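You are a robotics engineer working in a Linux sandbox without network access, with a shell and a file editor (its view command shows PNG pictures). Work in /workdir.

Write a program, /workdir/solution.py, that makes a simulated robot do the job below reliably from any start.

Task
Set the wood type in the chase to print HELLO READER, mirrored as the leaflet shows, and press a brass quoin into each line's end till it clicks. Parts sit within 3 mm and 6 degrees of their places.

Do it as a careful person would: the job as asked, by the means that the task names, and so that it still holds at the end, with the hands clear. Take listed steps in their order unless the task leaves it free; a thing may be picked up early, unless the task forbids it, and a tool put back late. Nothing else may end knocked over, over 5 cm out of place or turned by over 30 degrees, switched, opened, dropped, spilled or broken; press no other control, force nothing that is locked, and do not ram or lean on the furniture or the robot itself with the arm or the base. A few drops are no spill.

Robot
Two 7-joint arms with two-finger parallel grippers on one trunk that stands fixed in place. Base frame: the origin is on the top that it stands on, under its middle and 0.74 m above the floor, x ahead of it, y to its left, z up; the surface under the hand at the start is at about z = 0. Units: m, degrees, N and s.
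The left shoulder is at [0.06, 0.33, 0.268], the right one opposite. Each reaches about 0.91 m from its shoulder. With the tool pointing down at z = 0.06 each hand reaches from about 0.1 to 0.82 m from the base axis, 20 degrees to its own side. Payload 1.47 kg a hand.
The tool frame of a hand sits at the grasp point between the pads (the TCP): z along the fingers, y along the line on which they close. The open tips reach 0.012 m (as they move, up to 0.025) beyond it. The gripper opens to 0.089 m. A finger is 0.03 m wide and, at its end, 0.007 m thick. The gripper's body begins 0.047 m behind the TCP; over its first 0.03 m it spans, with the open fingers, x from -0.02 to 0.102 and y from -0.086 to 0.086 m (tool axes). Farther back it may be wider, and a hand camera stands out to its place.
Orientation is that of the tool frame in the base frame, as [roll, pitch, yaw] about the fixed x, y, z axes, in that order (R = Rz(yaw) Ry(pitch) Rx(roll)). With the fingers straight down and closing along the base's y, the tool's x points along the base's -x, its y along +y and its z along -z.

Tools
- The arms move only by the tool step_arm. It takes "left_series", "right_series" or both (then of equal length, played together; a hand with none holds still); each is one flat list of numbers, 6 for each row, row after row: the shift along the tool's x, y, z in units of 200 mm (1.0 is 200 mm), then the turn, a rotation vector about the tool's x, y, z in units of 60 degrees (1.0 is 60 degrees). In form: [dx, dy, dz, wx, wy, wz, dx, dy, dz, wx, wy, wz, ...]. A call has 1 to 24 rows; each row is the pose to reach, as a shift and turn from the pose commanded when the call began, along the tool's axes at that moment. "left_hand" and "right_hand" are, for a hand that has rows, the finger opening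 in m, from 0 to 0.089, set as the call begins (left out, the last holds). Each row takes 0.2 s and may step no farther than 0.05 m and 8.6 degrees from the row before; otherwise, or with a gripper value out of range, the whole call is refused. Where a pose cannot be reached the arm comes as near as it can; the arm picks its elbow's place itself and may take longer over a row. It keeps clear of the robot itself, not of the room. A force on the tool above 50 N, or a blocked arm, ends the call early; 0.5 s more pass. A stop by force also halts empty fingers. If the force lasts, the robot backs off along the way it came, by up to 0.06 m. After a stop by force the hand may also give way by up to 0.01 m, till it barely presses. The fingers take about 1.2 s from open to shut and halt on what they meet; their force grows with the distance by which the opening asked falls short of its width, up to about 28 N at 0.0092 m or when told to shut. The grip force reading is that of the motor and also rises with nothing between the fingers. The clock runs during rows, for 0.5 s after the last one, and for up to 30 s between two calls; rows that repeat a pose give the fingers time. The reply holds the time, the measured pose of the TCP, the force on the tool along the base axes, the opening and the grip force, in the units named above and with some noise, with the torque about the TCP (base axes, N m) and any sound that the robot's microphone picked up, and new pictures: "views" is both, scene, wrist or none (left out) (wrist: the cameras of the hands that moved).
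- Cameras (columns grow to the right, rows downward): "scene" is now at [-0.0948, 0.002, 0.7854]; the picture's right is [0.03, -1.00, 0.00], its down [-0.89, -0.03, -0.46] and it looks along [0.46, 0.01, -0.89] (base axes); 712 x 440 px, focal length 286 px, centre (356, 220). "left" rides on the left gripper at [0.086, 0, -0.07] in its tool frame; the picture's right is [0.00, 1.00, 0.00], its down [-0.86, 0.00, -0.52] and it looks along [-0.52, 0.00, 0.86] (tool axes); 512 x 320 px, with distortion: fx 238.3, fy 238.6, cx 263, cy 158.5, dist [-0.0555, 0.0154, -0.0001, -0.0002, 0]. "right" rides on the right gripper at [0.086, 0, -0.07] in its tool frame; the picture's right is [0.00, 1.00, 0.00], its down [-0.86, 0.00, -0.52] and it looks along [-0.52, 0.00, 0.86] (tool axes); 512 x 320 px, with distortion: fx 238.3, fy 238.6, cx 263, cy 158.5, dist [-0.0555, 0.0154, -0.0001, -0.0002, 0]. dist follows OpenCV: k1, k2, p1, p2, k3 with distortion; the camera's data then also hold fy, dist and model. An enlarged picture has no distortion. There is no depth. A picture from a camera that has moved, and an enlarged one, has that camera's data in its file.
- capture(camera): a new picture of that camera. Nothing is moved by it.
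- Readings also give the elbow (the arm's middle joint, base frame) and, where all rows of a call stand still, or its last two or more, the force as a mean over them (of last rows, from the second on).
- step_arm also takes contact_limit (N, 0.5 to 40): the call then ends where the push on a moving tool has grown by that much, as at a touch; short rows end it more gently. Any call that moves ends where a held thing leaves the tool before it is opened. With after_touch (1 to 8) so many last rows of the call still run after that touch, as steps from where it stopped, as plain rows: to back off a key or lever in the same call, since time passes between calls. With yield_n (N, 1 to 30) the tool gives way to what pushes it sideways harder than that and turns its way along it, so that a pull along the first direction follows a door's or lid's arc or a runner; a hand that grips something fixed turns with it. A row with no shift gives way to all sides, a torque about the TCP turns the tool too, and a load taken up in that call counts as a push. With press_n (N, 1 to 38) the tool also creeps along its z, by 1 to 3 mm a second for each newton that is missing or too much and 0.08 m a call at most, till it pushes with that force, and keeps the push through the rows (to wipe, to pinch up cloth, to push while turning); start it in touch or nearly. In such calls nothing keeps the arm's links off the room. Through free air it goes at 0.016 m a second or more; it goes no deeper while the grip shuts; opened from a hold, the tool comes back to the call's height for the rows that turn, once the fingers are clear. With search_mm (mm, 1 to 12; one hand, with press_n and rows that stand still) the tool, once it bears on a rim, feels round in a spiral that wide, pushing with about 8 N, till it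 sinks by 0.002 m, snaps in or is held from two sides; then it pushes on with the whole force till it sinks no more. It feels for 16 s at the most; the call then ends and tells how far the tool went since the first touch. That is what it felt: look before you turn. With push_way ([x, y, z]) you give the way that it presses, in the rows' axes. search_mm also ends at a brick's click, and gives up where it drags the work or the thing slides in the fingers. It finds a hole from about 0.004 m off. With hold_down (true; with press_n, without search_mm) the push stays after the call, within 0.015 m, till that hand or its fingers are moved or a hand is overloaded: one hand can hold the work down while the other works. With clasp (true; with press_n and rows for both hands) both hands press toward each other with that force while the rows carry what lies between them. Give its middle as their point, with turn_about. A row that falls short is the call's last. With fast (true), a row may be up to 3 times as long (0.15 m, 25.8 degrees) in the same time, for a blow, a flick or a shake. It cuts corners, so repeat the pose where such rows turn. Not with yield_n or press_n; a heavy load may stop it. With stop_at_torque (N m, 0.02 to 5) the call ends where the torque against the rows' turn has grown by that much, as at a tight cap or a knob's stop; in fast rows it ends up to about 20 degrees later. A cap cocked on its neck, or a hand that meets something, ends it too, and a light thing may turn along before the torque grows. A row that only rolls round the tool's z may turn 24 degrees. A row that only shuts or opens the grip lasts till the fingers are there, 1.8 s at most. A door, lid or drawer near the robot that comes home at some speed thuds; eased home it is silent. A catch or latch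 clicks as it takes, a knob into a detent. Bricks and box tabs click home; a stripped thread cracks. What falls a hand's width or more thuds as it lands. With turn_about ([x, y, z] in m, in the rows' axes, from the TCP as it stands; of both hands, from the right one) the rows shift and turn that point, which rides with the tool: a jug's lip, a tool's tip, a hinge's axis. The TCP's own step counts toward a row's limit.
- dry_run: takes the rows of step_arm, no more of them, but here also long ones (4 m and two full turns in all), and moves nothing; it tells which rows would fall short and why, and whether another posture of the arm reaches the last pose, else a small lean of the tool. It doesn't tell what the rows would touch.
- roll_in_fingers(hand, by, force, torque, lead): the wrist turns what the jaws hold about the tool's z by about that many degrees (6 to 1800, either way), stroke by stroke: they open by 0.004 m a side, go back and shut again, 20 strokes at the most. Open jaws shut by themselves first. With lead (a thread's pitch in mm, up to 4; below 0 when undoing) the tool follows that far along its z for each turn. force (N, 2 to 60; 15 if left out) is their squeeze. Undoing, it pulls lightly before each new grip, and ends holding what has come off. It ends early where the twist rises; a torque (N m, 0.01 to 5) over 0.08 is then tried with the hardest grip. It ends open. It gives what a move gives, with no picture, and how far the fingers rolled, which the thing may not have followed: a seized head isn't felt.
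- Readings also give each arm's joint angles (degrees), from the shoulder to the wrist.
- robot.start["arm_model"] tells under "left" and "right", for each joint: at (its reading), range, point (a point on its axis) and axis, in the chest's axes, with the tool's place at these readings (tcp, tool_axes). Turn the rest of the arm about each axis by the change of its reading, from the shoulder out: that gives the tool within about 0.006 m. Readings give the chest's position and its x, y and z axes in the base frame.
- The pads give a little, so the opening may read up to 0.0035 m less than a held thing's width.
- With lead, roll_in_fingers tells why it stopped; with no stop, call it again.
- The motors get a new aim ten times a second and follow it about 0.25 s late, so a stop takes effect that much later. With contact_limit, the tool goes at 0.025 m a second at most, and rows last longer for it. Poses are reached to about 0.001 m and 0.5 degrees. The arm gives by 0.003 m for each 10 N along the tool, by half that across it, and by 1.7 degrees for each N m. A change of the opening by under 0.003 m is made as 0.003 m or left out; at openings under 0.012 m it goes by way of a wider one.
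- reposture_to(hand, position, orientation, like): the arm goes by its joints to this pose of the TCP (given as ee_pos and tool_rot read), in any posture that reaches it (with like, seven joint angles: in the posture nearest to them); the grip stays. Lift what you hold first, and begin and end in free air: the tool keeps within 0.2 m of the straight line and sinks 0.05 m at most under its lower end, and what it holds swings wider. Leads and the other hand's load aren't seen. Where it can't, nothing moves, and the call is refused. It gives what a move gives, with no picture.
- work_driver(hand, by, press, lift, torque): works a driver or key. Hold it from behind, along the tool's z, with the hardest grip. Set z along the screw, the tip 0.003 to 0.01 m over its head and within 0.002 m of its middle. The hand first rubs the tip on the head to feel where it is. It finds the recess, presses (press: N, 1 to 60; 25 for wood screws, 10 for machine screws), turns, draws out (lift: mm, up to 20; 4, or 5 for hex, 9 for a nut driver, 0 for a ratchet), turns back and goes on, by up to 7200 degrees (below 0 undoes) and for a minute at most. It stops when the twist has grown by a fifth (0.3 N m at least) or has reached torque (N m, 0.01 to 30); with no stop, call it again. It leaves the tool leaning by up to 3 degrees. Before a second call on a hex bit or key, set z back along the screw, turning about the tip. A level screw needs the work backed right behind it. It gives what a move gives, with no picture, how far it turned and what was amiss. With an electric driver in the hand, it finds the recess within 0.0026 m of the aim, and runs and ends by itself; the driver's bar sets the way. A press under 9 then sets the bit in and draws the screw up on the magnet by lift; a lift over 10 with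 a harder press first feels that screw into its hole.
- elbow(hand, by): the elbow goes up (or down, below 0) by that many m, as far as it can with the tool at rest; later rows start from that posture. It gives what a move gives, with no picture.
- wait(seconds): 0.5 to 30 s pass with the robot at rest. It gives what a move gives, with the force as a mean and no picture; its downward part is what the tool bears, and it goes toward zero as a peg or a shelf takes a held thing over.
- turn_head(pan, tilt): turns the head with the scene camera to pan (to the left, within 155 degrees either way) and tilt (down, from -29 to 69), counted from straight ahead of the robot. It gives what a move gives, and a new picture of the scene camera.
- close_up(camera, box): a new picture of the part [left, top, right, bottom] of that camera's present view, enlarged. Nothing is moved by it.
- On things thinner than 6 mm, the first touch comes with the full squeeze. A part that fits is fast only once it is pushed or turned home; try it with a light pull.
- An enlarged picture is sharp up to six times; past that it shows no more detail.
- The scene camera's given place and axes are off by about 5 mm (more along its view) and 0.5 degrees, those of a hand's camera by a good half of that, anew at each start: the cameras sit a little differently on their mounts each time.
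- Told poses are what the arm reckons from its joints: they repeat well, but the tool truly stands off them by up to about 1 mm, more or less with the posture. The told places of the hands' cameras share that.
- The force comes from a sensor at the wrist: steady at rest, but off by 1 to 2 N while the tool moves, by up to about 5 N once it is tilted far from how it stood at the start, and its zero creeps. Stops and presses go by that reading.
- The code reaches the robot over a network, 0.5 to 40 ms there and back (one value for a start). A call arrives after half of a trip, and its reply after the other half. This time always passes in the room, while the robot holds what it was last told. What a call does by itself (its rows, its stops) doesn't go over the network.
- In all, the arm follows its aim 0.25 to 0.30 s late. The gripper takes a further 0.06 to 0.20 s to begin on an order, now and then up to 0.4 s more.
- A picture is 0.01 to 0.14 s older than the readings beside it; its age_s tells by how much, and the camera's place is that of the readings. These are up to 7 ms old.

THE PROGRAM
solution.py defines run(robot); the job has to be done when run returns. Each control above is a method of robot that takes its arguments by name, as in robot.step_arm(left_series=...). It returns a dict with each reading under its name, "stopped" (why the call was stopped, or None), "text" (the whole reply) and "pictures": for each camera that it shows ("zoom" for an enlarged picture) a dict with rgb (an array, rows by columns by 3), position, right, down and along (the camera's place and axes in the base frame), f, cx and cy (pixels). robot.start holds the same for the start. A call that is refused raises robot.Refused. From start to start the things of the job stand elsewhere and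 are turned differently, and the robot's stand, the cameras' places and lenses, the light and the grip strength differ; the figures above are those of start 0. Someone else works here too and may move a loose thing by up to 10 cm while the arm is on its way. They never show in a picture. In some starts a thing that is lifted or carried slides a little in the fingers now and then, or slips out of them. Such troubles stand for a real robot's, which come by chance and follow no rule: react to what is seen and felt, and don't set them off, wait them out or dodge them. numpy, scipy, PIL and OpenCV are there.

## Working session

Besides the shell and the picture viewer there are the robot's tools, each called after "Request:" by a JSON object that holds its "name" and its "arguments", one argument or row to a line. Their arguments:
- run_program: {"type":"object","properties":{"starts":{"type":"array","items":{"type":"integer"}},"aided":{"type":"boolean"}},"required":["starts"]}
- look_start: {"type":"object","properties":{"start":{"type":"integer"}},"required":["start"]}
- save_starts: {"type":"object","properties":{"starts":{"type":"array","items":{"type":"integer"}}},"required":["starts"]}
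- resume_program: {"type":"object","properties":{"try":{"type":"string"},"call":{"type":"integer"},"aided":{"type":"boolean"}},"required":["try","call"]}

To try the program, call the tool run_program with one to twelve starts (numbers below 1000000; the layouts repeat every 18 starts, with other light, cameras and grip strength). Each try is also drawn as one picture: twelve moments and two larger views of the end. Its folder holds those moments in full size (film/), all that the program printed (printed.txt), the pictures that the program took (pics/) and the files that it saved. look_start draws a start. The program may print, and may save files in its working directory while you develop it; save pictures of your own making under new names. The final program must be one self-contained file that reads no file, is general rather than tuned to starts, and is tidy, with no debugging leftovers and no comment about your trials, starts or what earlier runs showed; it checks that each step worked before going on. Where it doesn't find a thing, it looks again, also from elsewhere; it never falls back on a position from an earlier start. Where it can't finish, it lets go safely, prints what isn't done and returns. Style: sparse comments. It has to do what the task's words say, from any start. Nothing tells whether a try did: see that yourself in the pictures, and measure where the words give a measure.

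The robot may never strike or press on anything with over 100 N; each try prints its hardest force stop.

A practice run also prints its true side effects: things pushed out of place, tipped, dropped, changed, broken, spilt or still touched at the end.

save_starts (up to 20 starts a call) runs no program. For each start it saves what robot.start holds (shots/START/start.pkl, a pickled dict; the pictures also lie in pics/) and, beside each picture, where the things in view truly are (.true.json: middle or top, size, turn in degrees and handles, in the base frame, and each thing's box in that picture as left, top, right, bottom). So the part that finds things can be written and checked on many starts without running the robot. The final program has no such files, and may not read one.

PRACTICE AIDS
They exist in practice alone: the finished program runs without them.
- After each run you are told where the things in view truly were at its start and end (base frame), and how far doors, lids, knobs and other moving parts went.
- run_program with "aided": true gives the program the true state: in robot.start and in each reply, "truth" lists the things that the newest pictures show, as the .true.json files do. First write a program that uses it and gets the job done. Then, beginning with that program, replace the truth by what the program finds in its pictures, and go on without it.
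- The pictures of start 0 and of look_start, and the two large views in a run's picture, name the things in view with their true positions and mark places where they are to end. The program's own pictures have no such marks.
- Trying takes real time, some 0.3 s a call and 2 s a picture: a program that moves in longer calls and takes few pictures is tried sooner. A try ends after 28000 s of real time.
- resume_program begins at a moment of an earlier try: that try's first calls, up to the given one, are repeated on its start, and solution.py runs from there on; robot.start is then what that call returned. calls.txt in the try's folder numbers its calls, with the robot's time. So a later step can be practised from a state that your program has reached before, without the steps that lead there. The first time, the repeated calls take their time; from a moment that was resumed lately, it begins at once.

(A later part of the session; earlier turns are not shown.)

Request:
{"name": "run_program", "arguments": {
  "starts": [20,21,25,30],
  "aided": true
}}

```text
start 20: the program ran to its end; ended at 20 s after 19 calls; force stops 0; side effects: none; picture: runs/009_start20/film.png
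truly, at the start (base frame, m): letter h block middle [0.135, -0.208, 0.012], turned -54.0 degrees; letter e block middle [0.372, -0.072, 0.012], turned 10.0 degrees; letter l block middle [0.409, -0.031, 0.012], turned -44.0 degrees; letter l block middle [0.309, -0.373, 0.012], turned 179.0 degrees; letter o block middle [0.186, 0.002, 0.012], turned 122.0 degrees; letter r block middle [0.449, -0.108, 0.012], turned 171.0 degrees; letter e block middle [0.065, 0.134, 0.012], turned -154.0 degrees; letter a block middle [0.331, -0.456, 0.012], turned 26.0 degrees; letter d block middle [0.241, 0.089, 0.012], turned 41.0 degrees; letter e block middle [0.39, -0.287, 0.012], turned 171.0 degrees; letter r block middle [0.21, -0.231, 0.012], turned -10.0 degrees; brass quoin middle [0.358, 0.007, 0.008], turned 69.0 degrees; brass quoin middle [0.221, -0.334, 0.008], turned 144.0 degrees; type leaflet middle [0.519, 0.047, 0.133], turned -45.0 degrees; blue ball bead middle [0.509, -0.426, 0.016], turned -45.0 degrees; letter f block middle [0.437, -0.362, 0.012], turned -50.0 degrees
truly, at the end (base frame, m): letter h block middle [0.135, -0.208, 0.012], turned -54.0 degrees; letter e block middle [0.372, -0.072, 0.012], turned 10.0 degrees; letter l block middle [0.409, -0.031, 0.012], turned -44.0 degrees; letter l block middle [0.309, -0.373, 0.012], turned 179.0 degrees; letter o block middle [0.186, 0.002, 0.012], turned 122.0 degrees; letter r block middle [0.449, -0.108, 0.012], turned 171.0 degrees; letter e block middle [0.065, 0.134, 0.012], turned -154.0 degrees; letter a block middle [0.331, -0.456, 0.012], turned 26.0 degrees; letter d block middle [0.241, 0.089, 0.012], turned 41.0 degrees; letter e block middle [0.39, -0.287, 0.012], turned 171.0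 degrees; letter r block middle [0.21, -0.231, 0.012], turned -10.0 degrees; brass quoin middle [0.358, 0.007, 0.008], turned 69.0 degrees; brass quoin middle [0.221, -0.334, 0.008], turned 144.0 degrees
None None right True None [-0.  0.  0. -0. -0.  0. -0.] [8.6, -45.7, 10.5, 110.7, 3.1, 100.4, 17.9] [8.6, -45.7, 10.5, 110.7, 3.1, 100.4, 17.9]
left True None [ 2.  1. -0.  0. -1. -1.  2.] [-26.8, -53.5, 20.6, 109.9, 20.1, 105.6, -3.8] [2.5, -46.8, 12.6, 111.0, 6.0, 100.6, 14.2]

start 21: the program ran to its end; ended at 19 s after 18 calls; force stops 0; side effects: none; picture: runs/009_start21/film.png
truly, at the start (base frame, m): letter h block middle [0.114, 0.108, 0.012], turned -53.0 degrees; letter e block middle [0.215, -0.281, 0.012], turned 158.0 degrees; letter l block middle [0.368, -0.038, 0.012], turned 100.0 degrees; letter l block middle [0.281, -0.419, 0.012], turned -161.0 degrees; letter o block middle [0.007, -0.147, 0.012], turned -109.0 degrees; letter r block middle [0.243, -0.232, 0.012], turned 103.0 degrees; letter e block middle [0.3, 0.038, 0.012], turned -175.0 degrees; letter a block middle [0.272, -0.294, 0.012], turned -128.0 degrees; letter d block middle [0.251, 0.141, 0.012], turned 73.0 degrees; letter e block middle [0.494, -0.174, 0.012], turned -87.0 degrees; letter r block middle [0.24, -0.045, 0.012], turned -88.0 degrees; brass quoin middle [0.426, -0.31, 0.008], turned 47.0 degrees; brass quoin middle [0.593, -0.348, 0.008], turned -106.0 degrees; letter f block middle [0.508, -0.433, 0.012], turned -50.0 degrees; blue ball bead middle [0.58, -0.496, 0.016], turned -45.0 degrees; type leaflet middle [0.632, -0.082, 0.133], turned -45.0 degrees
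truly, at the end (base frame, m): letter h block middle [0.114, 0.108, 0.012], turned -53.0 degrees; letter e block middle [0.215, -0.281, 0.012], turned 158.0 degrees; letter l block middle [0.368, -0.038, 0.012], turned 100.0 degrees; letter l block middle [0.281, -0.419, 0.012], turned -161.0 degrees; letter o block middle [0.007, -0.147, 0.012], turned -109.0 degrees; letter r block middle [0.243, -0.232, 0.012], turned 103.0 degrees; letter e block middle [0.3, 0.038, 0.012], turned -175.0 degrees; letter a block middle [0.272, -0.294, 0.012], turned -128.0 degrees; letter d block middle [0.251, 0.141, 0.012], turned 73.0 degrees; letter e block middle [0.494, -0.174, 0.012], turned -87.0 degrees; letter r block middle [0.24, -0.045, 0.012], turned -88.0 degrees; brass quoin middle [0.426, -0.31, 0.008], turned 47.0 degrees; brass quoin middle [0.593, -0.348, 0.008], turned -106.0 degrees
None None right False None [ 0.  0. -0. -0. -0.  0. -0.] [8.1, -46.0, 10.6, 110.9, 3.6, 100.2, 17.2] [8.1, -46.0, 10.6, 110.9, 3.6, 100.2, 17.2]
left False None [ 1.  1. -0. -0. -0. -0.  1.] [-20.8, -51.6, 19.2, 109.9, 17.3, 104.1, 0.3] [-20.8, -51.6, 19.2, 109.9, 17.3, 104.1, 0.3]

start 25: the program ran to its end; ended at 18 s after 18 calls; force stops 0; side effects: none; picture: runs/009_start25/film.png
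truly, at the start (base frame, m): letter h block middle [0.422, 0.142, 0.012], turned -28.0 degrees; letter e block middle [0.352, -0.172, 0.012], turned -7.0 degrees; letter l block middle [0.177, 0.073, 0.012], turned -92.0 degrees; letter l block middle [0.486, -0.197, 0.012], turned -102.0 degrees; letter o block middle [0.325, 0.171, 0.012], turned 9.0 degrees; letter r block middle [0.4, -0.079, 0.012], turned -139.0 degrees; letter e block middle [0.336, 0.262, 0.012], turned -144.0 degrees; letter a block middle [0.42, 0.045, 0.012], turned -140.0 degrees; letter d block middle [0.316, 0.359, 0.012], turned -65.0 degrees; letter e block middle [0.397, -0.245, 0.012], turned 59.0 degrees; letter r block middle [0.152, 0.331, 0.012], turned 84.0 degrees; brass quoin middle [0.102, -0.051, 0.008], turned 52.0 degrees; brass quoin middle [0.546, -0.218, 0.008], turned 145.0 degrees; type leaflet middle [0.571, 0.11, 0.133], turned -88.0 degrees; letter p block middle [0.387, 0.245, 0.012], turned -89.0 degrees; letter b block middle [0.253, 0.185, 0.012], turned -90.0 degrees
truly, at the end (base frame, m): letter h block middle [0.422, 0.142, 0.012], turned -28.0 degrees; letter e block middle [0.352, -0.172, 0.012], turned -7.0 degrees; letter l block middle [0.177, 0.073, 0.012], turned -92.0 degrees; letter l block middle [0.486, -0.197, 0.012], turned -102.0 degrees; letter o block middle [0.325, 0.171, 0.012], turned 9.0 degrees; letter r block middle [0.4, -0.079, 0.012], turned -139.0 degrees; letter e block middle [0.336, 0.262, 0.012], turned -144.0 degrees; letter a block middle [0.42, 0.045, 0.012], turned -140.0 degrees; letter d block middle [0.316, 0.359, 0.012], turned -65.0 degrees; letter e block middle [0.397, -0.245, 0.012], turned 59.0 degrees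; letter r block middle [0.152, 0.331, 0.012], turned 84.0 degrees; brass quoin middle [0.102, -0.051, 0.008], turned 52.0 degrees; brass quoin middle [0.546, -0.218, 0.008], turned 145.0 degrees
None None right True None [ 0. -0.  0.  0. -0. -0.  0.] [5.4, -46.7, 11.8, 111.2, 4.6, 100.0, 16.0] [5.4, -46.7, 11.8, 111.2, 4.6, 100.0, 16.0]
left True None [ 0. -0.  0.  0. -0.  0. -0.] [-6.2, -48.6, 15.5, 110.8, 10.2, 101.3, 8.9] [-6.2, -48.6, 15.5, 110.8, 10.2, 101.3, 8.9]

start 30: the program ran to its end; ended at 19 s after 18 calls; force stops 0; side effects: none; picture: runs/009_start30/film.png
truly, at the start (base frame, m): letter h block middle [0.238, 0.087, 0.012], turned 78.0 degrees; letter e block middle [0.388, -0.44, 0.012], turned 2.0 degrees; letter l block middle [0.453, -0.092, 0.012], turned 5.0 degrees; letter o block middle [0.104, -0.004, 0.012], turned 82.0 degrees; letter r block middle [0.218, -0.308, 0.012], turned 132.0 degrees; letter e block middle [0.159, -0.05, 0.012], turned 179.0 degrees; letter a block middle [0.46, -0.248, 0.012], turned 4.0 degrees; letter d block middle [0.081, -0.141, 0.012], turned 166.0 degrees; letter e block middle [0.503, -0.546, 0.012], turned 74.0 degrees; letter r block middle [0.384, -0.17, 0.012], turned 99.0 degrees; brass quoin middle [0.207, -0.206, 0.008], turned 99.0 degrees; brass quoin middle [0.458, -0.332, 0.008], turned -110.0 degrees; teal pen blank middle [0.407, -0.72, 0.087], turned -90.0 degrees; letter p block middle [0.387, -0.055, 0.012], turned -89.0 degrees; pen end knob middle [0.307, -0.661, 0.016], turned -90.0 degrees; red book bead middle [0.307, -0.707, 0.019], turned -90.0 degrees
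truly, at the end (base frame, m): letter h block middle [0.238, 0.087, 0.012], turned 78.0 degrees; letter e block middle [0.388, -0.44, 0.012], turned 2.0 degrees; letter l block middle [0.453, -0.092, 0.012], turned 5.0 degrees; letter l block middle [0.266, -0.481, 0.012], turned -48.0 degrees; letter o block middle [0.104, -0.004, 0.012], turned 82.0 degrees; letter r block middle [0.218, -0.308, 0.012], turned 132.0 degrees; letter e block middle [0.159, -0.05, 0.012], turned 179.0 degrees; letter a block middle [0.46, -0.248, 0.012], turned 4.0 degrees; letter d block middle [0.081, -0.141, 0.012], turned 166.0 degrees; letter e block middle [0.503, -0.546, 0.012], turned 74.0 degrees; letter r block middle [0.384, -0.17, 0.012], turned 99.0 degrees; brass quoin middle [0.207, -0.206, 0.008], turned 99.0 degrees; brass quoin middle [0.458, -0.332, 0.008], turned -110.0 degrees
None None right True None [ 0.  0. -0. -0. -0. -0.  0.] [9.3, -46.0, 10.1, 111.0, 3.0, 100.0, 18.5] [9.3, -46.0, 10.1, 111.0, 3.0, 100.0, 18.5]
left True None [ 2.  0. -1.  0. -1. -0.  1.] [-18.1, -51.3, 18.5, 110.4, 16.2, 103.3, 1.5] [-18.1, -51.3, 18.5, 110.4, 16.2, 103.3, 1.5]
```

```bash
cd /workdir && ls -la . src dev runs && cat src/a_geom.py && cat src/c_arm.py && tail -60 solution.py
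```

```text
.:
total 44
drwxr-xr-x  8 agent agent 4096 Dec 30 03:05 .
drwxr-xr-x 22 root  root  4096 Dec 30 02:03 ..
drwxr-xr-x  2 agent agent 4096 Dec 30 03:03 dev
drwxr-xr-x  2 agent agent 4096 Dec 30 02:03 pics
drwxr-xr-x 13 agent agent 4096 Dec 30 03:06 runs
drwxr-xr-x 20 agent agent 4096 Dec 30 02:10 shots
-rw-r--r--  1 agent agent 9871 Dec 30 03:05 solution.py
drwxr-xr-x  2 agent agent 4096 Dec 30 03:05 src
drwxr-xr-x  3 agent agent 4096 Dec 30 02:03 start0

dev:
total 64
drwxr-xr-x 2 agent agent  4096 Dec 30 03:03 .
drwxr-xr-x 8 agent agent  4096 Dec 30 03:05 ..
-rw-r--r-- 1 agent agent  1792 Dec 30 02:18 base.py
-rw-r--r-- 1 agent agent 10638 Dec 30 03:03 glyphs.pkl
-rw-r--r-- 1 agent agent  2560 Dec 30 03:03 glyphs.py
-rw-r--r-- 1 agent agent  1206 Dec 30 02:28 grip.py
-rw-r--r-- 1 agent agent  1513 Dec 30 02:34 kin.py
-rw-r--r-- 1 agent agent  1634 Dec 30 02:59 meas1.py
-rw-r--r-- 1 agent agent  2655 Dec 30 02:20 meas2.py
-rw-r--r-- 1 agent agent  2767 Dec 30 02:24 meas3.py
-rw-r--r-- 1 agent agent   627 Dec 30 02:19 mont.py
-rw-r--r-- 1 agent agent  1345 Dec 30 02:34 t1.py
-rw-r--r-- 1 agent agent  3373 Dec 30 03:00 t2.py
-rw-r--r-- 1 agent agent   242 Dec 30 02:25 truths.py

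runs:
total 52
drwxr-xr-x 13 agent agent 4096 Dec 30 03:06 .
drwxr-xr-x  8 agent agent 4096 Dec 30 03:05 ..
drwxr-xr-x  3 agent agent 4096 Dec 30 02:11 002_start1
drwxr-xr-x  4 agent agent 4096 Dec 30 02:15 003_start0
drwxr-xr-x  4 agent agent 4096 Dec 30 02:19 004_start0
drwxr-xr-x  4 agent agent 4096 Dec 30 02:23 005_start0
drwxr-xr-x  4 agent agent 4096 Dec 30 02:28 006_start0
drwxr-xr-x  4 agent agent 4096 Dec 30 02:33 007_start0
drwxr-xr-x  4 agent agent 4096 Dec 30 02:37 008_start0
drwxr-xr-x  4 agent agent 4096 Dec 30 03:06 009_start20
drwxr-xr-x  4 agent agent 4096 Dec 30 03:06 009_start21
drwxr-xr-x  4 agent agent 4096 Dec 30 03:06 009_start25
drwxr-xr-x  4 agent agent 4096 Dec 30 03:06 009_start30

src:
total 20
drwxr-xr-x 2 agent agent 4096 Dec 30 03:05 .
drwxr-xr-x 8 agent agent 4096 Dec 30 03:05 ..
-rw-r--r-- 1 agent agent 2958 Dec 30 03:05 a_geom.py
-rw-r--r-- 1 agent agent 5488 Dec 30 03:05 c_arm.py
"""Sets HELLO READER in the chase, mirrored, and locks each line with a brass quoin."""
import itertools

import cv2
import numpy as np
from scipy.optimize import least_squares
from scipy.spatial import ConvexHull
from scipy.spatial.transform import Rotation

MM = 0.001
HANDS = ("left", "right")
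UP = np.array([0.0, 0.0, 1.0])


class Trouble(Exception):
    """A step did not work; the part in work is looked for and tried anew."""


# ---------------------------------------------------------------- poses

def pose(rot=None, at=(0, 0, 0)):
    T = np.eye(4)
    if rot is not None:
        T[:3, :3] = rot
    T[:3, 3] = at
    return T


def turn(vector):
    return cv2.Rodrigues(np.asarray(vector, float))[0]


def rotvec(rot):
    return Rotation.from_matrix(rot).as_rotvec()


def about(axis, degrees):
    return turn(np.eye(3)["xyz".index(axis)] * np.radians(degrees))


def inv(T):
    return pose(T[:3, :3].T, -T[:3, :3].T @ T[:3, 3])


def apply(T, points):
    return np.asarray(points, float) @ T[:3, :3].T + T[:3, 3]


def shifted(T, by):
    return pose(T[:3, :3], T[:3, 3] + by)


def nudged(T, twist):
    """T shifted by twist[:3] and turned in place by twist[3:], both in base axes."""
    return pose(turn(twist[3:]) @ T[:3, :3], T[:3, 3] + twist[:3])


def gap(A, B):
    """Distance (m) and angle (degrees) between two poses."""
    cosine = (np.sum(A[:3, :3] * B[:3, :3]) - 1) / 2
    return np.linalg.norm(A[:3, 3] - B[:3, 3]), np.degrees(np.arccos(np.clip(cosine, -1, 1)))


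def unit(v):
    return v / np.maximum(np.linalg.norm(v, axis=-1, keepdims=True), 1e-12)


def heading(v):
    return np.degrees(np.arctan2(v[1], v[0]))


def wrap(degrees):
    return (degrees + 180) % 360 - 180


def pointing_down(yaw, lean=0.0):
    """Tool axes with x toward yaw; a positive lean raises the camera's side."""
    return about("z", yaw) @ np.diag([1.0, -1.0, -1.0]) @ about("y", lean)


def yaw_of(T):
    return heading(T[:3, 1]) + 90


def glide(A, B, step=0.04, spin=None):
    """Poses from A (left out) to B; spin is the turn about the vertical, which may go the long way."""
    if spin is None:
        spin = wrap(yaw_of(B) - yaw_of(A))
    rest = rotvec(A[:3, :3].T @ about("z", -spin) @ B[:3, :3])
    angle = np.linalg.norm(np.degrees(A[:3, :3] @ rest) + UP * spin)
    n = max(1, int(np.ceil(max(gap(A, B)[0] / step, angle / 7.0, abs(spin) / 7.0))))
    return [pose(about("z", spin * t) @ A[:3, :3] @ turn(rest * t), A[:3, 3] + (B[:3, 3] - A[:3, 3]) * t)
            for t in np.arange(1, n + 1) / n]


def box_points(lo, hi, spacing):
    lo, hi = np.asarray(lo, float), np.asarray(hi, float)
    ticks = [np.linspace(a, b, int(np.ceil((b - a) / spacing)) + 1) for a, b in zip(lo, hi)]
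    grid = np.stack(np.meshgrid(*ticks, indexing="ij"), -1).reshape(-1, 3)
    return grid[(np.isclose(grid, lo) | np.isclose(grid, hi)).any(1)]


def corners(lo, hi):
    return np.array(list(itertools.product(*zip(lo, hi))), float)


# ---------------------------------------------------------------- arms

class Kinematics:
    """One arm's joints; follow() foretells the postures that it takes along a path."""

    def __init__(self, start, hand):
        model = start["arm_model"][hand]
        chest = pose(np.array(start["chest axes"]).T, start["chest position"])
        self.zero = np.radians(model["at"])
        self.limits = np.radians(model["range"])
        self.points = apply(chest, model["point"])
        self.axes = unit(np.array(model["axis"]) @ chest[:3, :3].T)
        tool = Rotation.from_matrix(np.array(model["tool_axes"]).T).as_matrix()
        self.tool = chest @ pose(tool, model["tcp"])
        self.shoulder = self.points[0]

    def forward(self, q):
        rot, at = np.eye(3), np.zeros(3)
        points, axes = np.empty((7, 3)), np.empty((7, 3))
        for i in range(7):
            points[i], axes[i] = rot @ self.points[i] + at, rot @ self.axes[i]
            rot = rot @ turn(self.axes[i] * (q[i] - self.zero[i]))
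            at = points[i] - rot @ self.points[i]
        return pose(rot, at) @ self.tool, points, axes

    def follow(self, q, path):
        """Returns the last posture and the joints' places at each pose, or None if out of reach."""
        places = []
        low, high = self.limits[:, 0] + np.radians(4), self.limits[:, 1] - np.radians(4)
        low, high = np.minimum(low, q - 0.01), np.maximum(high, q + 0.01)
        T, points, axes = self.forward(q)
        for goal in path:
            before = q
            for _ in range(6):
                error = np.r_[goal[:3, 3] - T[:3, 3], cv2.Rodrigues(goal[:3, :3] @ T[:3, :3].T)[0].ravel()]
                if np.abs(error[:3]).max() < 0.001 and np.abs(error[3:]).max() < 0.005:
                    break
                J = np.vstack([np.cross(axes, T[:3, 3] - points).T, axes.T])
                q = q + J.T @ np.linalg.solve(J @ J.T + 1e-5 * np.eye(6), error)
                T, points, axes = self.forward(q)
            else:
                return None
            if (q < low).any() or (q > high).any() or np.abs(q - before).max() > np.radians(30):
                return None
            places.append(points)
        return q, np.array(places)


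class Body:
    """The robot's controls, in terms of base-frame poses."""

    def __init__(self, robot):
        self.robot = robot
        self.state = robot.start
        self.arms = {hand: Kinematics(robot.start, hand) for hand in HANDS}

    def tool(self, hand):
        rot = Rotation.from_euler("xyz", self.state[hand + "_tool_rot"], degrees=True).as_matrix()
        return pose(rot, self.state[hand + "_ee_pos"])

    def joints(self, hand):
        return np.radians(self.state[hand + "_joint angles"])

    def opening(self, hand):
        return self.state[hand + "_opening"]

    def force(self, hand):
        return np.array(self.state[hand + "_contact_force"])

    def rows(self, hand, path):
        back = inv(self.tool(hand))
        steps = [back @ T for T in path]
        return [[*map(float, S[:3, 3] / 0.2), *map(float, np.degrees(rotvec(S[:3, :3])) / 60)] for S in steps]

    def step(self, hand, rows, opening=None, **options):
        options[hand + "_series"] = [value for row in rows for value in row]
        if opening is not None:
            options[hand + "_hand"] = float(opening)
        self.state = self.robot.step_arm(**options)
        return self.state["stopped"]

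    def follow(self, hand, path, opening=None, **options):
        """Plays the path; returns why it was stopped, or None."""
        path = list(path)
        while path:
            here = self.tool(hand)
            distance, angle = gap(here, path[0])
            if distance > 0.048 or angle > 8:
                path[:1] = glide(here, path[0])
            count = len(list(itertools.takewhile(lambda T: gap(here, T)[1] < 165, path[:24])))
            stopped = self.step(hand, self.rows(hand, path[:count]), opening, **options)
            if stopped:
                return stopped
            distance, angle = gap(self.tool(hand), path[count - 1])
            if "press_n" not in options and (distance > 0.006 or angle > 4):
                return "fell short"
            path, opening = path[count:], None
        return None

    def go(self, hand, goal, step=0.04, **options):
        return self.follow(hand, glide(self.tool(hand), goal, step), **options)

    def grip(self, hand, opening):
        self.step(hand, [[0.0] * 6], opening)

    def reaches(self, hand, path):
        """Asks the robot itself whether it can pass these poses."""
        keep = [self.tool(hand)]
        for T, following in zip(path, path[1:] + [None]):
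            if following is not None:
                done, ahead = T[:3, 3] - keep[-1][:3, 3], following[:3, 3] - T[:3, 3]
                bends = np.linalg.norm(unit(done) - unit(ahead)) > 0.2 and np.linalg.norm(done) > 0.002
                if not bends and gap(keep[-1], T)[1] < 45:
                    continue
            keep.append(T)
        try:
            reply = self.robot.dry_run(**{hand + "_series": sum(self.rows(hand, keep[1:25]), [])})
        except self.robot.Refused:
            return True
        return "fall short" not in reply["text"]

    def raise_elbow(self, hand):
        if abs(self.joints(hand)[2]) > np.radians(20):
            try:
                self.state = self.robot.elbow(hand=hand, by=0.4)
            except self.robot.Refused:
                pass

            if "press_n" not in options and (distance > 0.006 or angle > 4):
                return "fell short"
            path, opening = path[count:], None
        return None

    def go(self, hand, goal, step=0.04, **options):
        return self.follow(hand, glide(self.tool(hand), goal, step), **options)

    def grip(self, hand, opening):
        self.step(hand, [[0.0] * 6], opening)

    def reaches(self, hand, path):
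        """Asks the robot itself whether it can pass these poses."""
        keep = [self.tool(hand)]
        for T, following in zip(path, path[1:] + [None]):
            if following is not None:
                done, ahead = T[:3, 3] - keep[-1][:3, 3], following[:3, 3] - T[:3, 3]
                bends = np.linalg.norm(unit(done) - unit(ahead)) > 0.2 and np.linalg.norm(done) > 0.002
                if not bends and gap(keep[-1], T)[1] < 45:
                    continue
            keep.append(T)
        try:
            reply = self.robot.dry_run(**{hand + "_series": sum(self.rows(hand, keep[1:25]), [])})
        except self.robot.Refused:
            return True
        return "fall short" not in reply["text"]

    def raise_elbow(self, hand):
        if abs(self.joints(hand)[2]) > np.radians(20):
            try:
                self.state = self.robot.elbow(hand=hand, by=0.4)
            except self.robot.Refused:
                pass

import pickle
def run(robot):
    b=Body(robot); log=[]
    def shot(cam,box,tag):
        r=robot.close_up(camera=cam,box=box); log.append(dict(tag=tag,cam=cam,pic=r['pictures']['zoom'],box=box))
    for h in HANDS:
        T=b.tool(h); print(b.go(h,shifted(T,[0,0,0.42-T[2,3]])),end=' ')
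    order=HANDS if b.tool('left')[1,3]>-b.tool('right')[1,3] else HANDS[::-1]
    for h in order:
        s=1 if h=='left' else -1
        P=pose(pointing_down(0,15),[0.28,s*0.22,0.5]); T=b.tool(h)
        mid=pose(T[:3,:3],P[:3,3])
        best=None
        for spin in (180,-180):
            path=glide(T,mid)+glide(mid,P,spin=spin+wrap(-yaw_of(T)-spin))
            f=b.arms[h].follow(b.joints(h),path)
            if f is not None and (best is None or abs(f[0][6])<best[0]): best=(abs(f[0][6]),path,f[0])
        if best is None: print('no way',h); continue
        print(h,b.reaches(h,best[1]),b.follow(h,best[1],opening=0.089),np.degrees(b.joints(h)-best[2]).round(),b.state[h+'_joint angles'],end=' ')
        b.raise_elbow(h); print(b.state[h+'_joint angles'])
    shot('scene',[0,0,712,440],'wide')
    shot('scene',[160,90,552,332],'mid')
    for h in HANDS: shot(h,[0,0,512,320],'wide')
    for box in ([200,130,380,241],[340,130,520,241],[200,225,380,336],[340,225,520,336]): shot('scene',box,'zoom')
    shot('left',[230,40,430,165],'zoom'); shot('right',[90,40,290,165],'zoom')
    pickle.dump(log,open('log.pkl','wb'))
```

```bash
cd /workdir && cat dev/base.py dev/mont.py dev/meas1.py dev/meas3.py dev/truths.py; ls runs/009_start20 runs/009_start20/pics; cat shots/0/*.true.json | head -c 2500; ls shots/0 shots/0/*
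```

```text
import numpy as np, time, pickle
from scipy.spatial.transform import Rotation as Rot
def down(yaw,tilt=0):
    # tool x at azimuth yaw; tilt>0 lifts the camera side
    R=Rot.from_euler('z',yaw,degrees=True).as_matrix()@np.diag([1.,-1,-1])
    return R@Rot.from_euler('y',tilt,degrees=True).as_matrix()
class B:
    def __init__(s,robot):
        s.r=robot; s.last=robot.start; s.log=[]
    def pose(s,h):
        return np.array(s.last[h+'_ee_pos'],float), Rot.from_euler('xyz',s.last[h+'_tool_rot'],degrees=True).as_matrix()
    def move(s,h,p,R=None,step=0.045,ang=8,**kw):
        p=np.array(p,float)
        while True:
            p0,R0=s.pose(h)
            if R is None: R=R0
            d=R0.T@(p-p0); w=Rot.from_matrix(R0.T@R).as_rotvec(degrees=True)
            n=max(1,int(np.ceil(max(np.linalg.norm(d)/step,np.linalg.norm(w)/ang))))
            rows=[]
            for i in range(1,min(n,24)+1):
                rows+=list(d*i/n/0.2)+list(w*i/n/60)
            k={(h+'_hand' if a=='hand' else a):b for a,b in kw.items()}
            s.last=s.r.step_arm(**{h+'_series':[float(x) for x in rows]},**k)
            if s.last['stopped']: print('stopped',s.last['stopped'])
            if n<=24 or s.last['stopped']: return s.last
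    def zoom(s,h,P,half,tag=''):
        p,R=s.pose(h)
        c=p+R@np.array([0.086,0,-0.07]); d=R.T@(np.array(P)-c)
        x=d[1]; y=d@[-0.856,0,-0.517]; z=d@[-0.517,0,0.856]
        u=263+238.3*x/z; v=158.5+238.3*y/z; w=238.3*half/z
        box=[max(0,u-w*1.6),max(0,v-w),min(512,u+w*1.6),min(320,v+w)]
        r=s.r.close_up(camera=h,box=[int(round(b)) for b in box])
        s.log.append(dict(tag=tag,h=h,pic=r['pictures']['zoom'],p=p,R=R,P=P,truth=r.get('truth')))
        return r
    def save(s):
        pickle.dump(s.log,open('log.pkl','wb'))
import sys
from PIL import Image, ImageDraw
def mont(files,cols,out,scale=1.0):
    ims=[Image.open(f).convert('RGB') for f in files]
    w=int(max(i.width for i in ims)*scale); h=int(max(i.height for i in ims)*scale)
    M=Image.new('RGB',(w*cols,h*((len(ims)+cols-1)//cols)))
    for k,(i,f) in enumerate(zip(ims,files)):
        i=i.resize((int(i.width*scale),int(i.height*scale)),Image.LANCZOS)
        ImageDraw.Draw(i).text((2,2),f.split('/')[-1],fill=(255,255,0))
        M.paste(i,((k%cols)*w,(k//cols)*h))
    M.save(out)
if __name__=='__main__':
    mont(sys.argv[4:],int(sys.argv[2]),sys.argv[1],float(sys.argv[3]))
import numpy as np, pickle, cv2
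from scipy.optimize import least_squares
from scipy.spatial.transform import Rotation as Rot
from scipy.ndimage import map_coordinates, gaussian_filter
L=pickle.load(open('/workdir/runs/004_start0/log.pkl','rb'))
C=[l for l in L if l['tag']=='c']
def cam(p,d=np.zeros(6)):
    R=np.array([p['right'],p['down'],p['along']]).T
    u,_,v=np.linalg.svd(R); R=u@v
    return p['position']+R@d[:3], R@Rot.from_rotvec(d[3:]).as_matrix()
def proj(p,P,d=np.zeros(6)):
    c,R=cam(p,d); q=(P-c)@R
    return q[...,:2]/q[...,2:]*p['f']+[p['cx']-.5,p['cy']-.5]
def ray(p,uv,d=np.zeros(6)):
    c,R=cam(p,d); r=R@np.array([(uv[0]+.5-p['cx'])/p['f'],(uv[1]+.5-p['cy'])/p['f'],1]); return c,r/np.linalg.norm(r)
def tri(obs,d=np.zeros(6)):
    A=np.zeros((3,3));b=np.zeros(3)
    for p,uv in obs:
        c,r=ray(p,uv,d); M=np.eye(3)-np.outer(r,r); A+=M;b+=M@c
    return np.linalg.solve(A,b)
if __name__=='__main__':
    a,b=C[2]['pic'],C[6]['pic']
    for n,u,v in [('outer fl',(7,41),(429,254)),('outer fr',(457,43),(113,252)),('s1 fl',(90,93),(386,224)),('s1 fr',(373,95),(160,223)),('s1 nr',(359,159),(152,172)),('s1 nl',(107,158),(400,173)),
      ('s2 fl',(87,196),(442,132)),('s2 fr',(381,198),(112,130)),('s2 nr',(368,245),(96,58)),('s2 nl',(101,243),(465,60)),('bolt l',(42,170),(477,147)),('bolt r',(431,173),(71,145))]:
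        print(n,(tri([(a,u),(b,v)])*1000).round(1))
    a,b=C[3]['pic'],C[7]['pic']
    for n,u,v in [('brass1 fr',(242,39),(220,272)),('brass1 nr',(262,145),(234,193)),('brass1 fl',(192,39),(262,273)),('s1 nl',(194,167),(306,194))]:
        print(n,(tri([(a,u),(b,v)])*1000).round(1))
import sys; sys.path.insert(0,'dev')
from meas1 import *
L=pickle.load(open('runs/005_start0/log.pkl','rb')); C=[l for l in L if l['tag']=='c' and l['h']==sys.argv[1]]
names='x y yaw zt zf ow oh0 oh1 s1a s1b s1c s1d s2a s2b s2c s2d b1a b1b b1c b1d b2a b2b b2c b2d'.split()
# chase frame: u to the right (-y), v away (+x)
g0=np.array([.3195,.020,0,.0195,.0105,.092,-.06,.06, -.0625,.0625,.010,.040, -.077,.077,-.040,-.010, -.060,-.048,.012,.038, -.075,-.063,-.038,-.012])
def rect(a,b,c,d,z): 
    P=[(a,c,z),(b,c,z),(b,d,z),(a,d,z)]; return [(P[i],P[(i+1)%4]) for i in range(4)]
def edges(g):
    x,y,yaw,zt,zf,ow,oh0,oh1=g[:8]
    E=rect(-ow,ow,oh0,oh1,zt)+rect(*g[8:12],zt)+rect(*g[12:16],zt)+rect(*g[16:20],zf)+rect(*g[20:24],zf)
    E=np.array(E); R=Rot.from_euler('z',yaw-np.pi/2).as_matrix()
    return E@R.T+[x,y,0]
def fit(g,d,win):
    obs=[]
    E=edges(g)
    for k,l in enumerate(C):
        p=l['pic']; im=gaussian_filter(p['rgb'].astype(float),(0.8,0.8,0))
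        for e,(A,Bp) in enumerate(E):
            for t in np.linspace(.1,.9,12):
                P=A+(Bp-A)*t; uv=proj(p,P,d); tg=proj(p,P+(Bp-A)*.01,d)-uv; tg/=np.linalg.norm(tg); n=np.array([-tg[1],tg[0]])
                if not(win+6<uv[0]<506-win and win+6<uv[1]<314-win): continue
                s=np.arange(-win,win+.01,.25)
                pts=uv+s[:,None,None]*n+np.arange(-4,5)[None,:,None]*tg
                pr=np.stack([map_coordinates(im[...,c],[pts[...,1],pts[...,0]],order=1).mean(1) for c in range(3)],1)
                gr=np.linalg.norm(np.gradient(pr,axis=0),axis=1)*4
                i=gr.argmax()
                if gr[i]<4 or i in(0,len(s)-1): continue
                obs.append((k,e,t,*(uv+s[i]*n),*n))
    obs=np.array(obs)
    def res(x):
        E=edges(x[:-6]); out=[]
        for k,l in enumerate(C):
            o=obs[obs[:,0]==k]; e=o[:,1].astype(int); P=E[e,0]+(E[e,1]-E[e,0])*o[:,2:3]
            out.append(((proj(l['pic'],P,x[-6:])-o[:,3:5])*o[:,5:7]).sum(1))
        return np.concatenate(out+[x[-6:]/np.array([.003]*3+[.005]*3),[(x[6]+x[7])*0,(x[10]+x[15])*1e5]])
    r=least_squares(res,np.r_[g,d],loss='soft_l1',f_scale=.5,x_scale=.001)
    f=r.fun[:-8]
    print(len(obs),np.median(abs(f)),[np.median(abs(f[obs[:,0]==k])).round(2) for k in range(len(C))])
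    return r.x[:-6],r.x[-6:]
g,d=g0,np.zeros(6)
for win in (8,6,4,3,2,2):
    g,d=fit(g,d,win)
print(dict(zip(names,(g*1000).round(2).tolist())),d*1000)
out=[]
for l in C:
    im=l['pic']['rgb'].copy()
    for A,Bp in edges(g):
        a,b=proj(l['pic'],A,d),proj(l['pic'],Bp,d); cv2.line(im,tuple((a*16).astype(int)),tuple((b*16).astype(int)),(255,0,0),1,cv2.LINE_AA,4)
    out.append(im)
cv2.imwrite('/tmp/a.png',np.vstack([np.hstack(out[:2]),np.hstack(out[2:4]),np.hstack(out[6:8])])[...,::-1])
import json,glob,numpy as np
def truth(s):
    th={}
    for f in glob.glob(f'/workdir/shots/{s}/pics/*.true.json'):
        for t in json.load(open(f))['things']:
            th[(t['name'],tuple(t['centre']))]=t
    return list(th.values())
runs/009_start20:
calls.txt
film
film.png
log.pkl
pics
printed.txt
solution.py

runs/009_start20/pics:
000_left.json
000_left.png
000_right.json
000_right.png
000_scene.json
000_scene.png
012_zoom.json
012_zoom.png
013_zoom.json
013_zoom.png
014_zoom.json
014_zoom.png
015_zoom.json
015_zoom.png
016_zoom.json
016_zoom.png
017_zoom.json
017_zoom.png
018_zoom.json
018_zoom.png
019_zoom.json
019_zoom.png
020_zoom.json
020_zoom.png
021_zoom.json
021_zoom.png
shots/0/start.pkl

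shots/0:
pics
start.pkl

shots/0/pics:
000_left.json
000_left.png
000_left.true.json
000_right.json
000_right.png
000_right.true.json
000_scene.json
000_scene.png
000_scene.true.jsoncat: 'shots/0/*.true.json': No such file or directory
```

```bash
cd /workdir && python3 dev/mont.py /tmp/m.png 2 1 runs/009_start20/pics/012_zoom.png runs/009_start20/pics/013_zoom.png runs/009_start20/pics/014_zoom.png runs/009_start20/pics/015_zoom.png runs/009_start20/pics/016_zoom.png runs/009_start20/pics/020_zoom.png; cat runs/009_start21/printed.txt; cat runs/009_start21/calls.txt | cut -c1-250; cat shots/0/pics/000_scene.true.json | head -c 1500
```

```text
None None right False None [ 0.  0. -0. -0. -0.  0. -0.] [8.1, -46.0, 10.6, 110.9, 3.6, 100.2, 17.2] [8.1, -46.0, 10.6, 110.9, 3.6, 100.2, 17.2]
left False None [ 1.  1. -0. -0. -0. -0.  1.] [-20.8, -51.6, 19.2, 109.9, 17.3, 104.1, 0.3] [-20.8, -51.6, 19.2, 109.9, 17.3, 104.1, 0.3]
1 1.3 s step_arm
2 2.7 s step_arm
3 2.7 s dry_run
4 8.1 s step_arm
5 10.6 s step_arm
6 10.6 s dry_run
7 16.0 s step_arm
8 18.5 s step_arm
9 18.5 s close_up
10 18.5 s close_up
11 18.6 s close_up
12 18.6 s close_up
13 18.6 s close_up
14 18.6 s close_up
15 18.6 s close_up
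16 18.6 s close_up
17 18.7 s close_up
18 18.7 s close_up
{"time_s": 0.0, "things": [{"name": "letter h block", "centre": [0.407, 0.181, 0.012], "size": [0.026, 0.03, 0.023], "yaw": -142.0, "tilt": 0, "foot_top_z": [0.0, 0.023], "box": [301, 186, 314, 199]}, {"name": "letter e block", "centre": [0.352, -0.245, 0.012], "size": [0.021, 0.03, 0.023], "yaw": 98.0, "tilt": 0, "foot_top_z": [0.0, 0.023], "box": [436, 204, 446, 216]}, {"name": "letter l block", "centre": [0.298, 0.385, 0.012], "size": [0.02, 0.03, 0.023], "yaw": 156.0, "tilt": 0, "foot_top_z": [0.0, 0.023], "box": [231, 215, 245, 227]}, {"name": "letter l block", "centre": [0.206, -0.12, 0.012], "size": [0.02, 0.03, 0.023], "yaw": 155.0, "tilt": 0, "foot_top_z": [0.0, 0.023], "box": [397, 246, 410, 258]}, {"name": "letter o block", "centre": [0.162, 0.282, 0.012], "size": [0.024, 0.03, 0.023], "yaw": -114.0, "tilt": 0, "foot_top_z": [0.0, 0.023], "box": [256, 257, 271, 271]}, {"name": "letter r block", "centre": [0.355, -0.302, 0.012], "size": [0.024, 0.03, 0.023], "yaw": 122.0, "tilt": 0, "foot_top_z": [0.0, 0.023], "box": [452, 203, 466, 216]}, {"name": "letter e block", "centre": [0.444, 0.013, 0.012], "size": [0.021, 0.03, 0.023], "yaw": 42.0, "tilt": 0, "foot_top_z": [0.0, 0.023], "box": [354, 178, 365, 190]}, {"name": "letter a block", "centre": [0.18, -0.042, 0.012], "size": [0.027, 0.03, 0.023], "yaw": -135.0, "tilt": 0, "foot_top_z": [0.0, 0.023], "box": [370, 253, 384, 268]}, {"name": "letter d block", "centre": [0.178, 0.1, 0.012], "size": [0.025, 0.03, 0.023], 
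```

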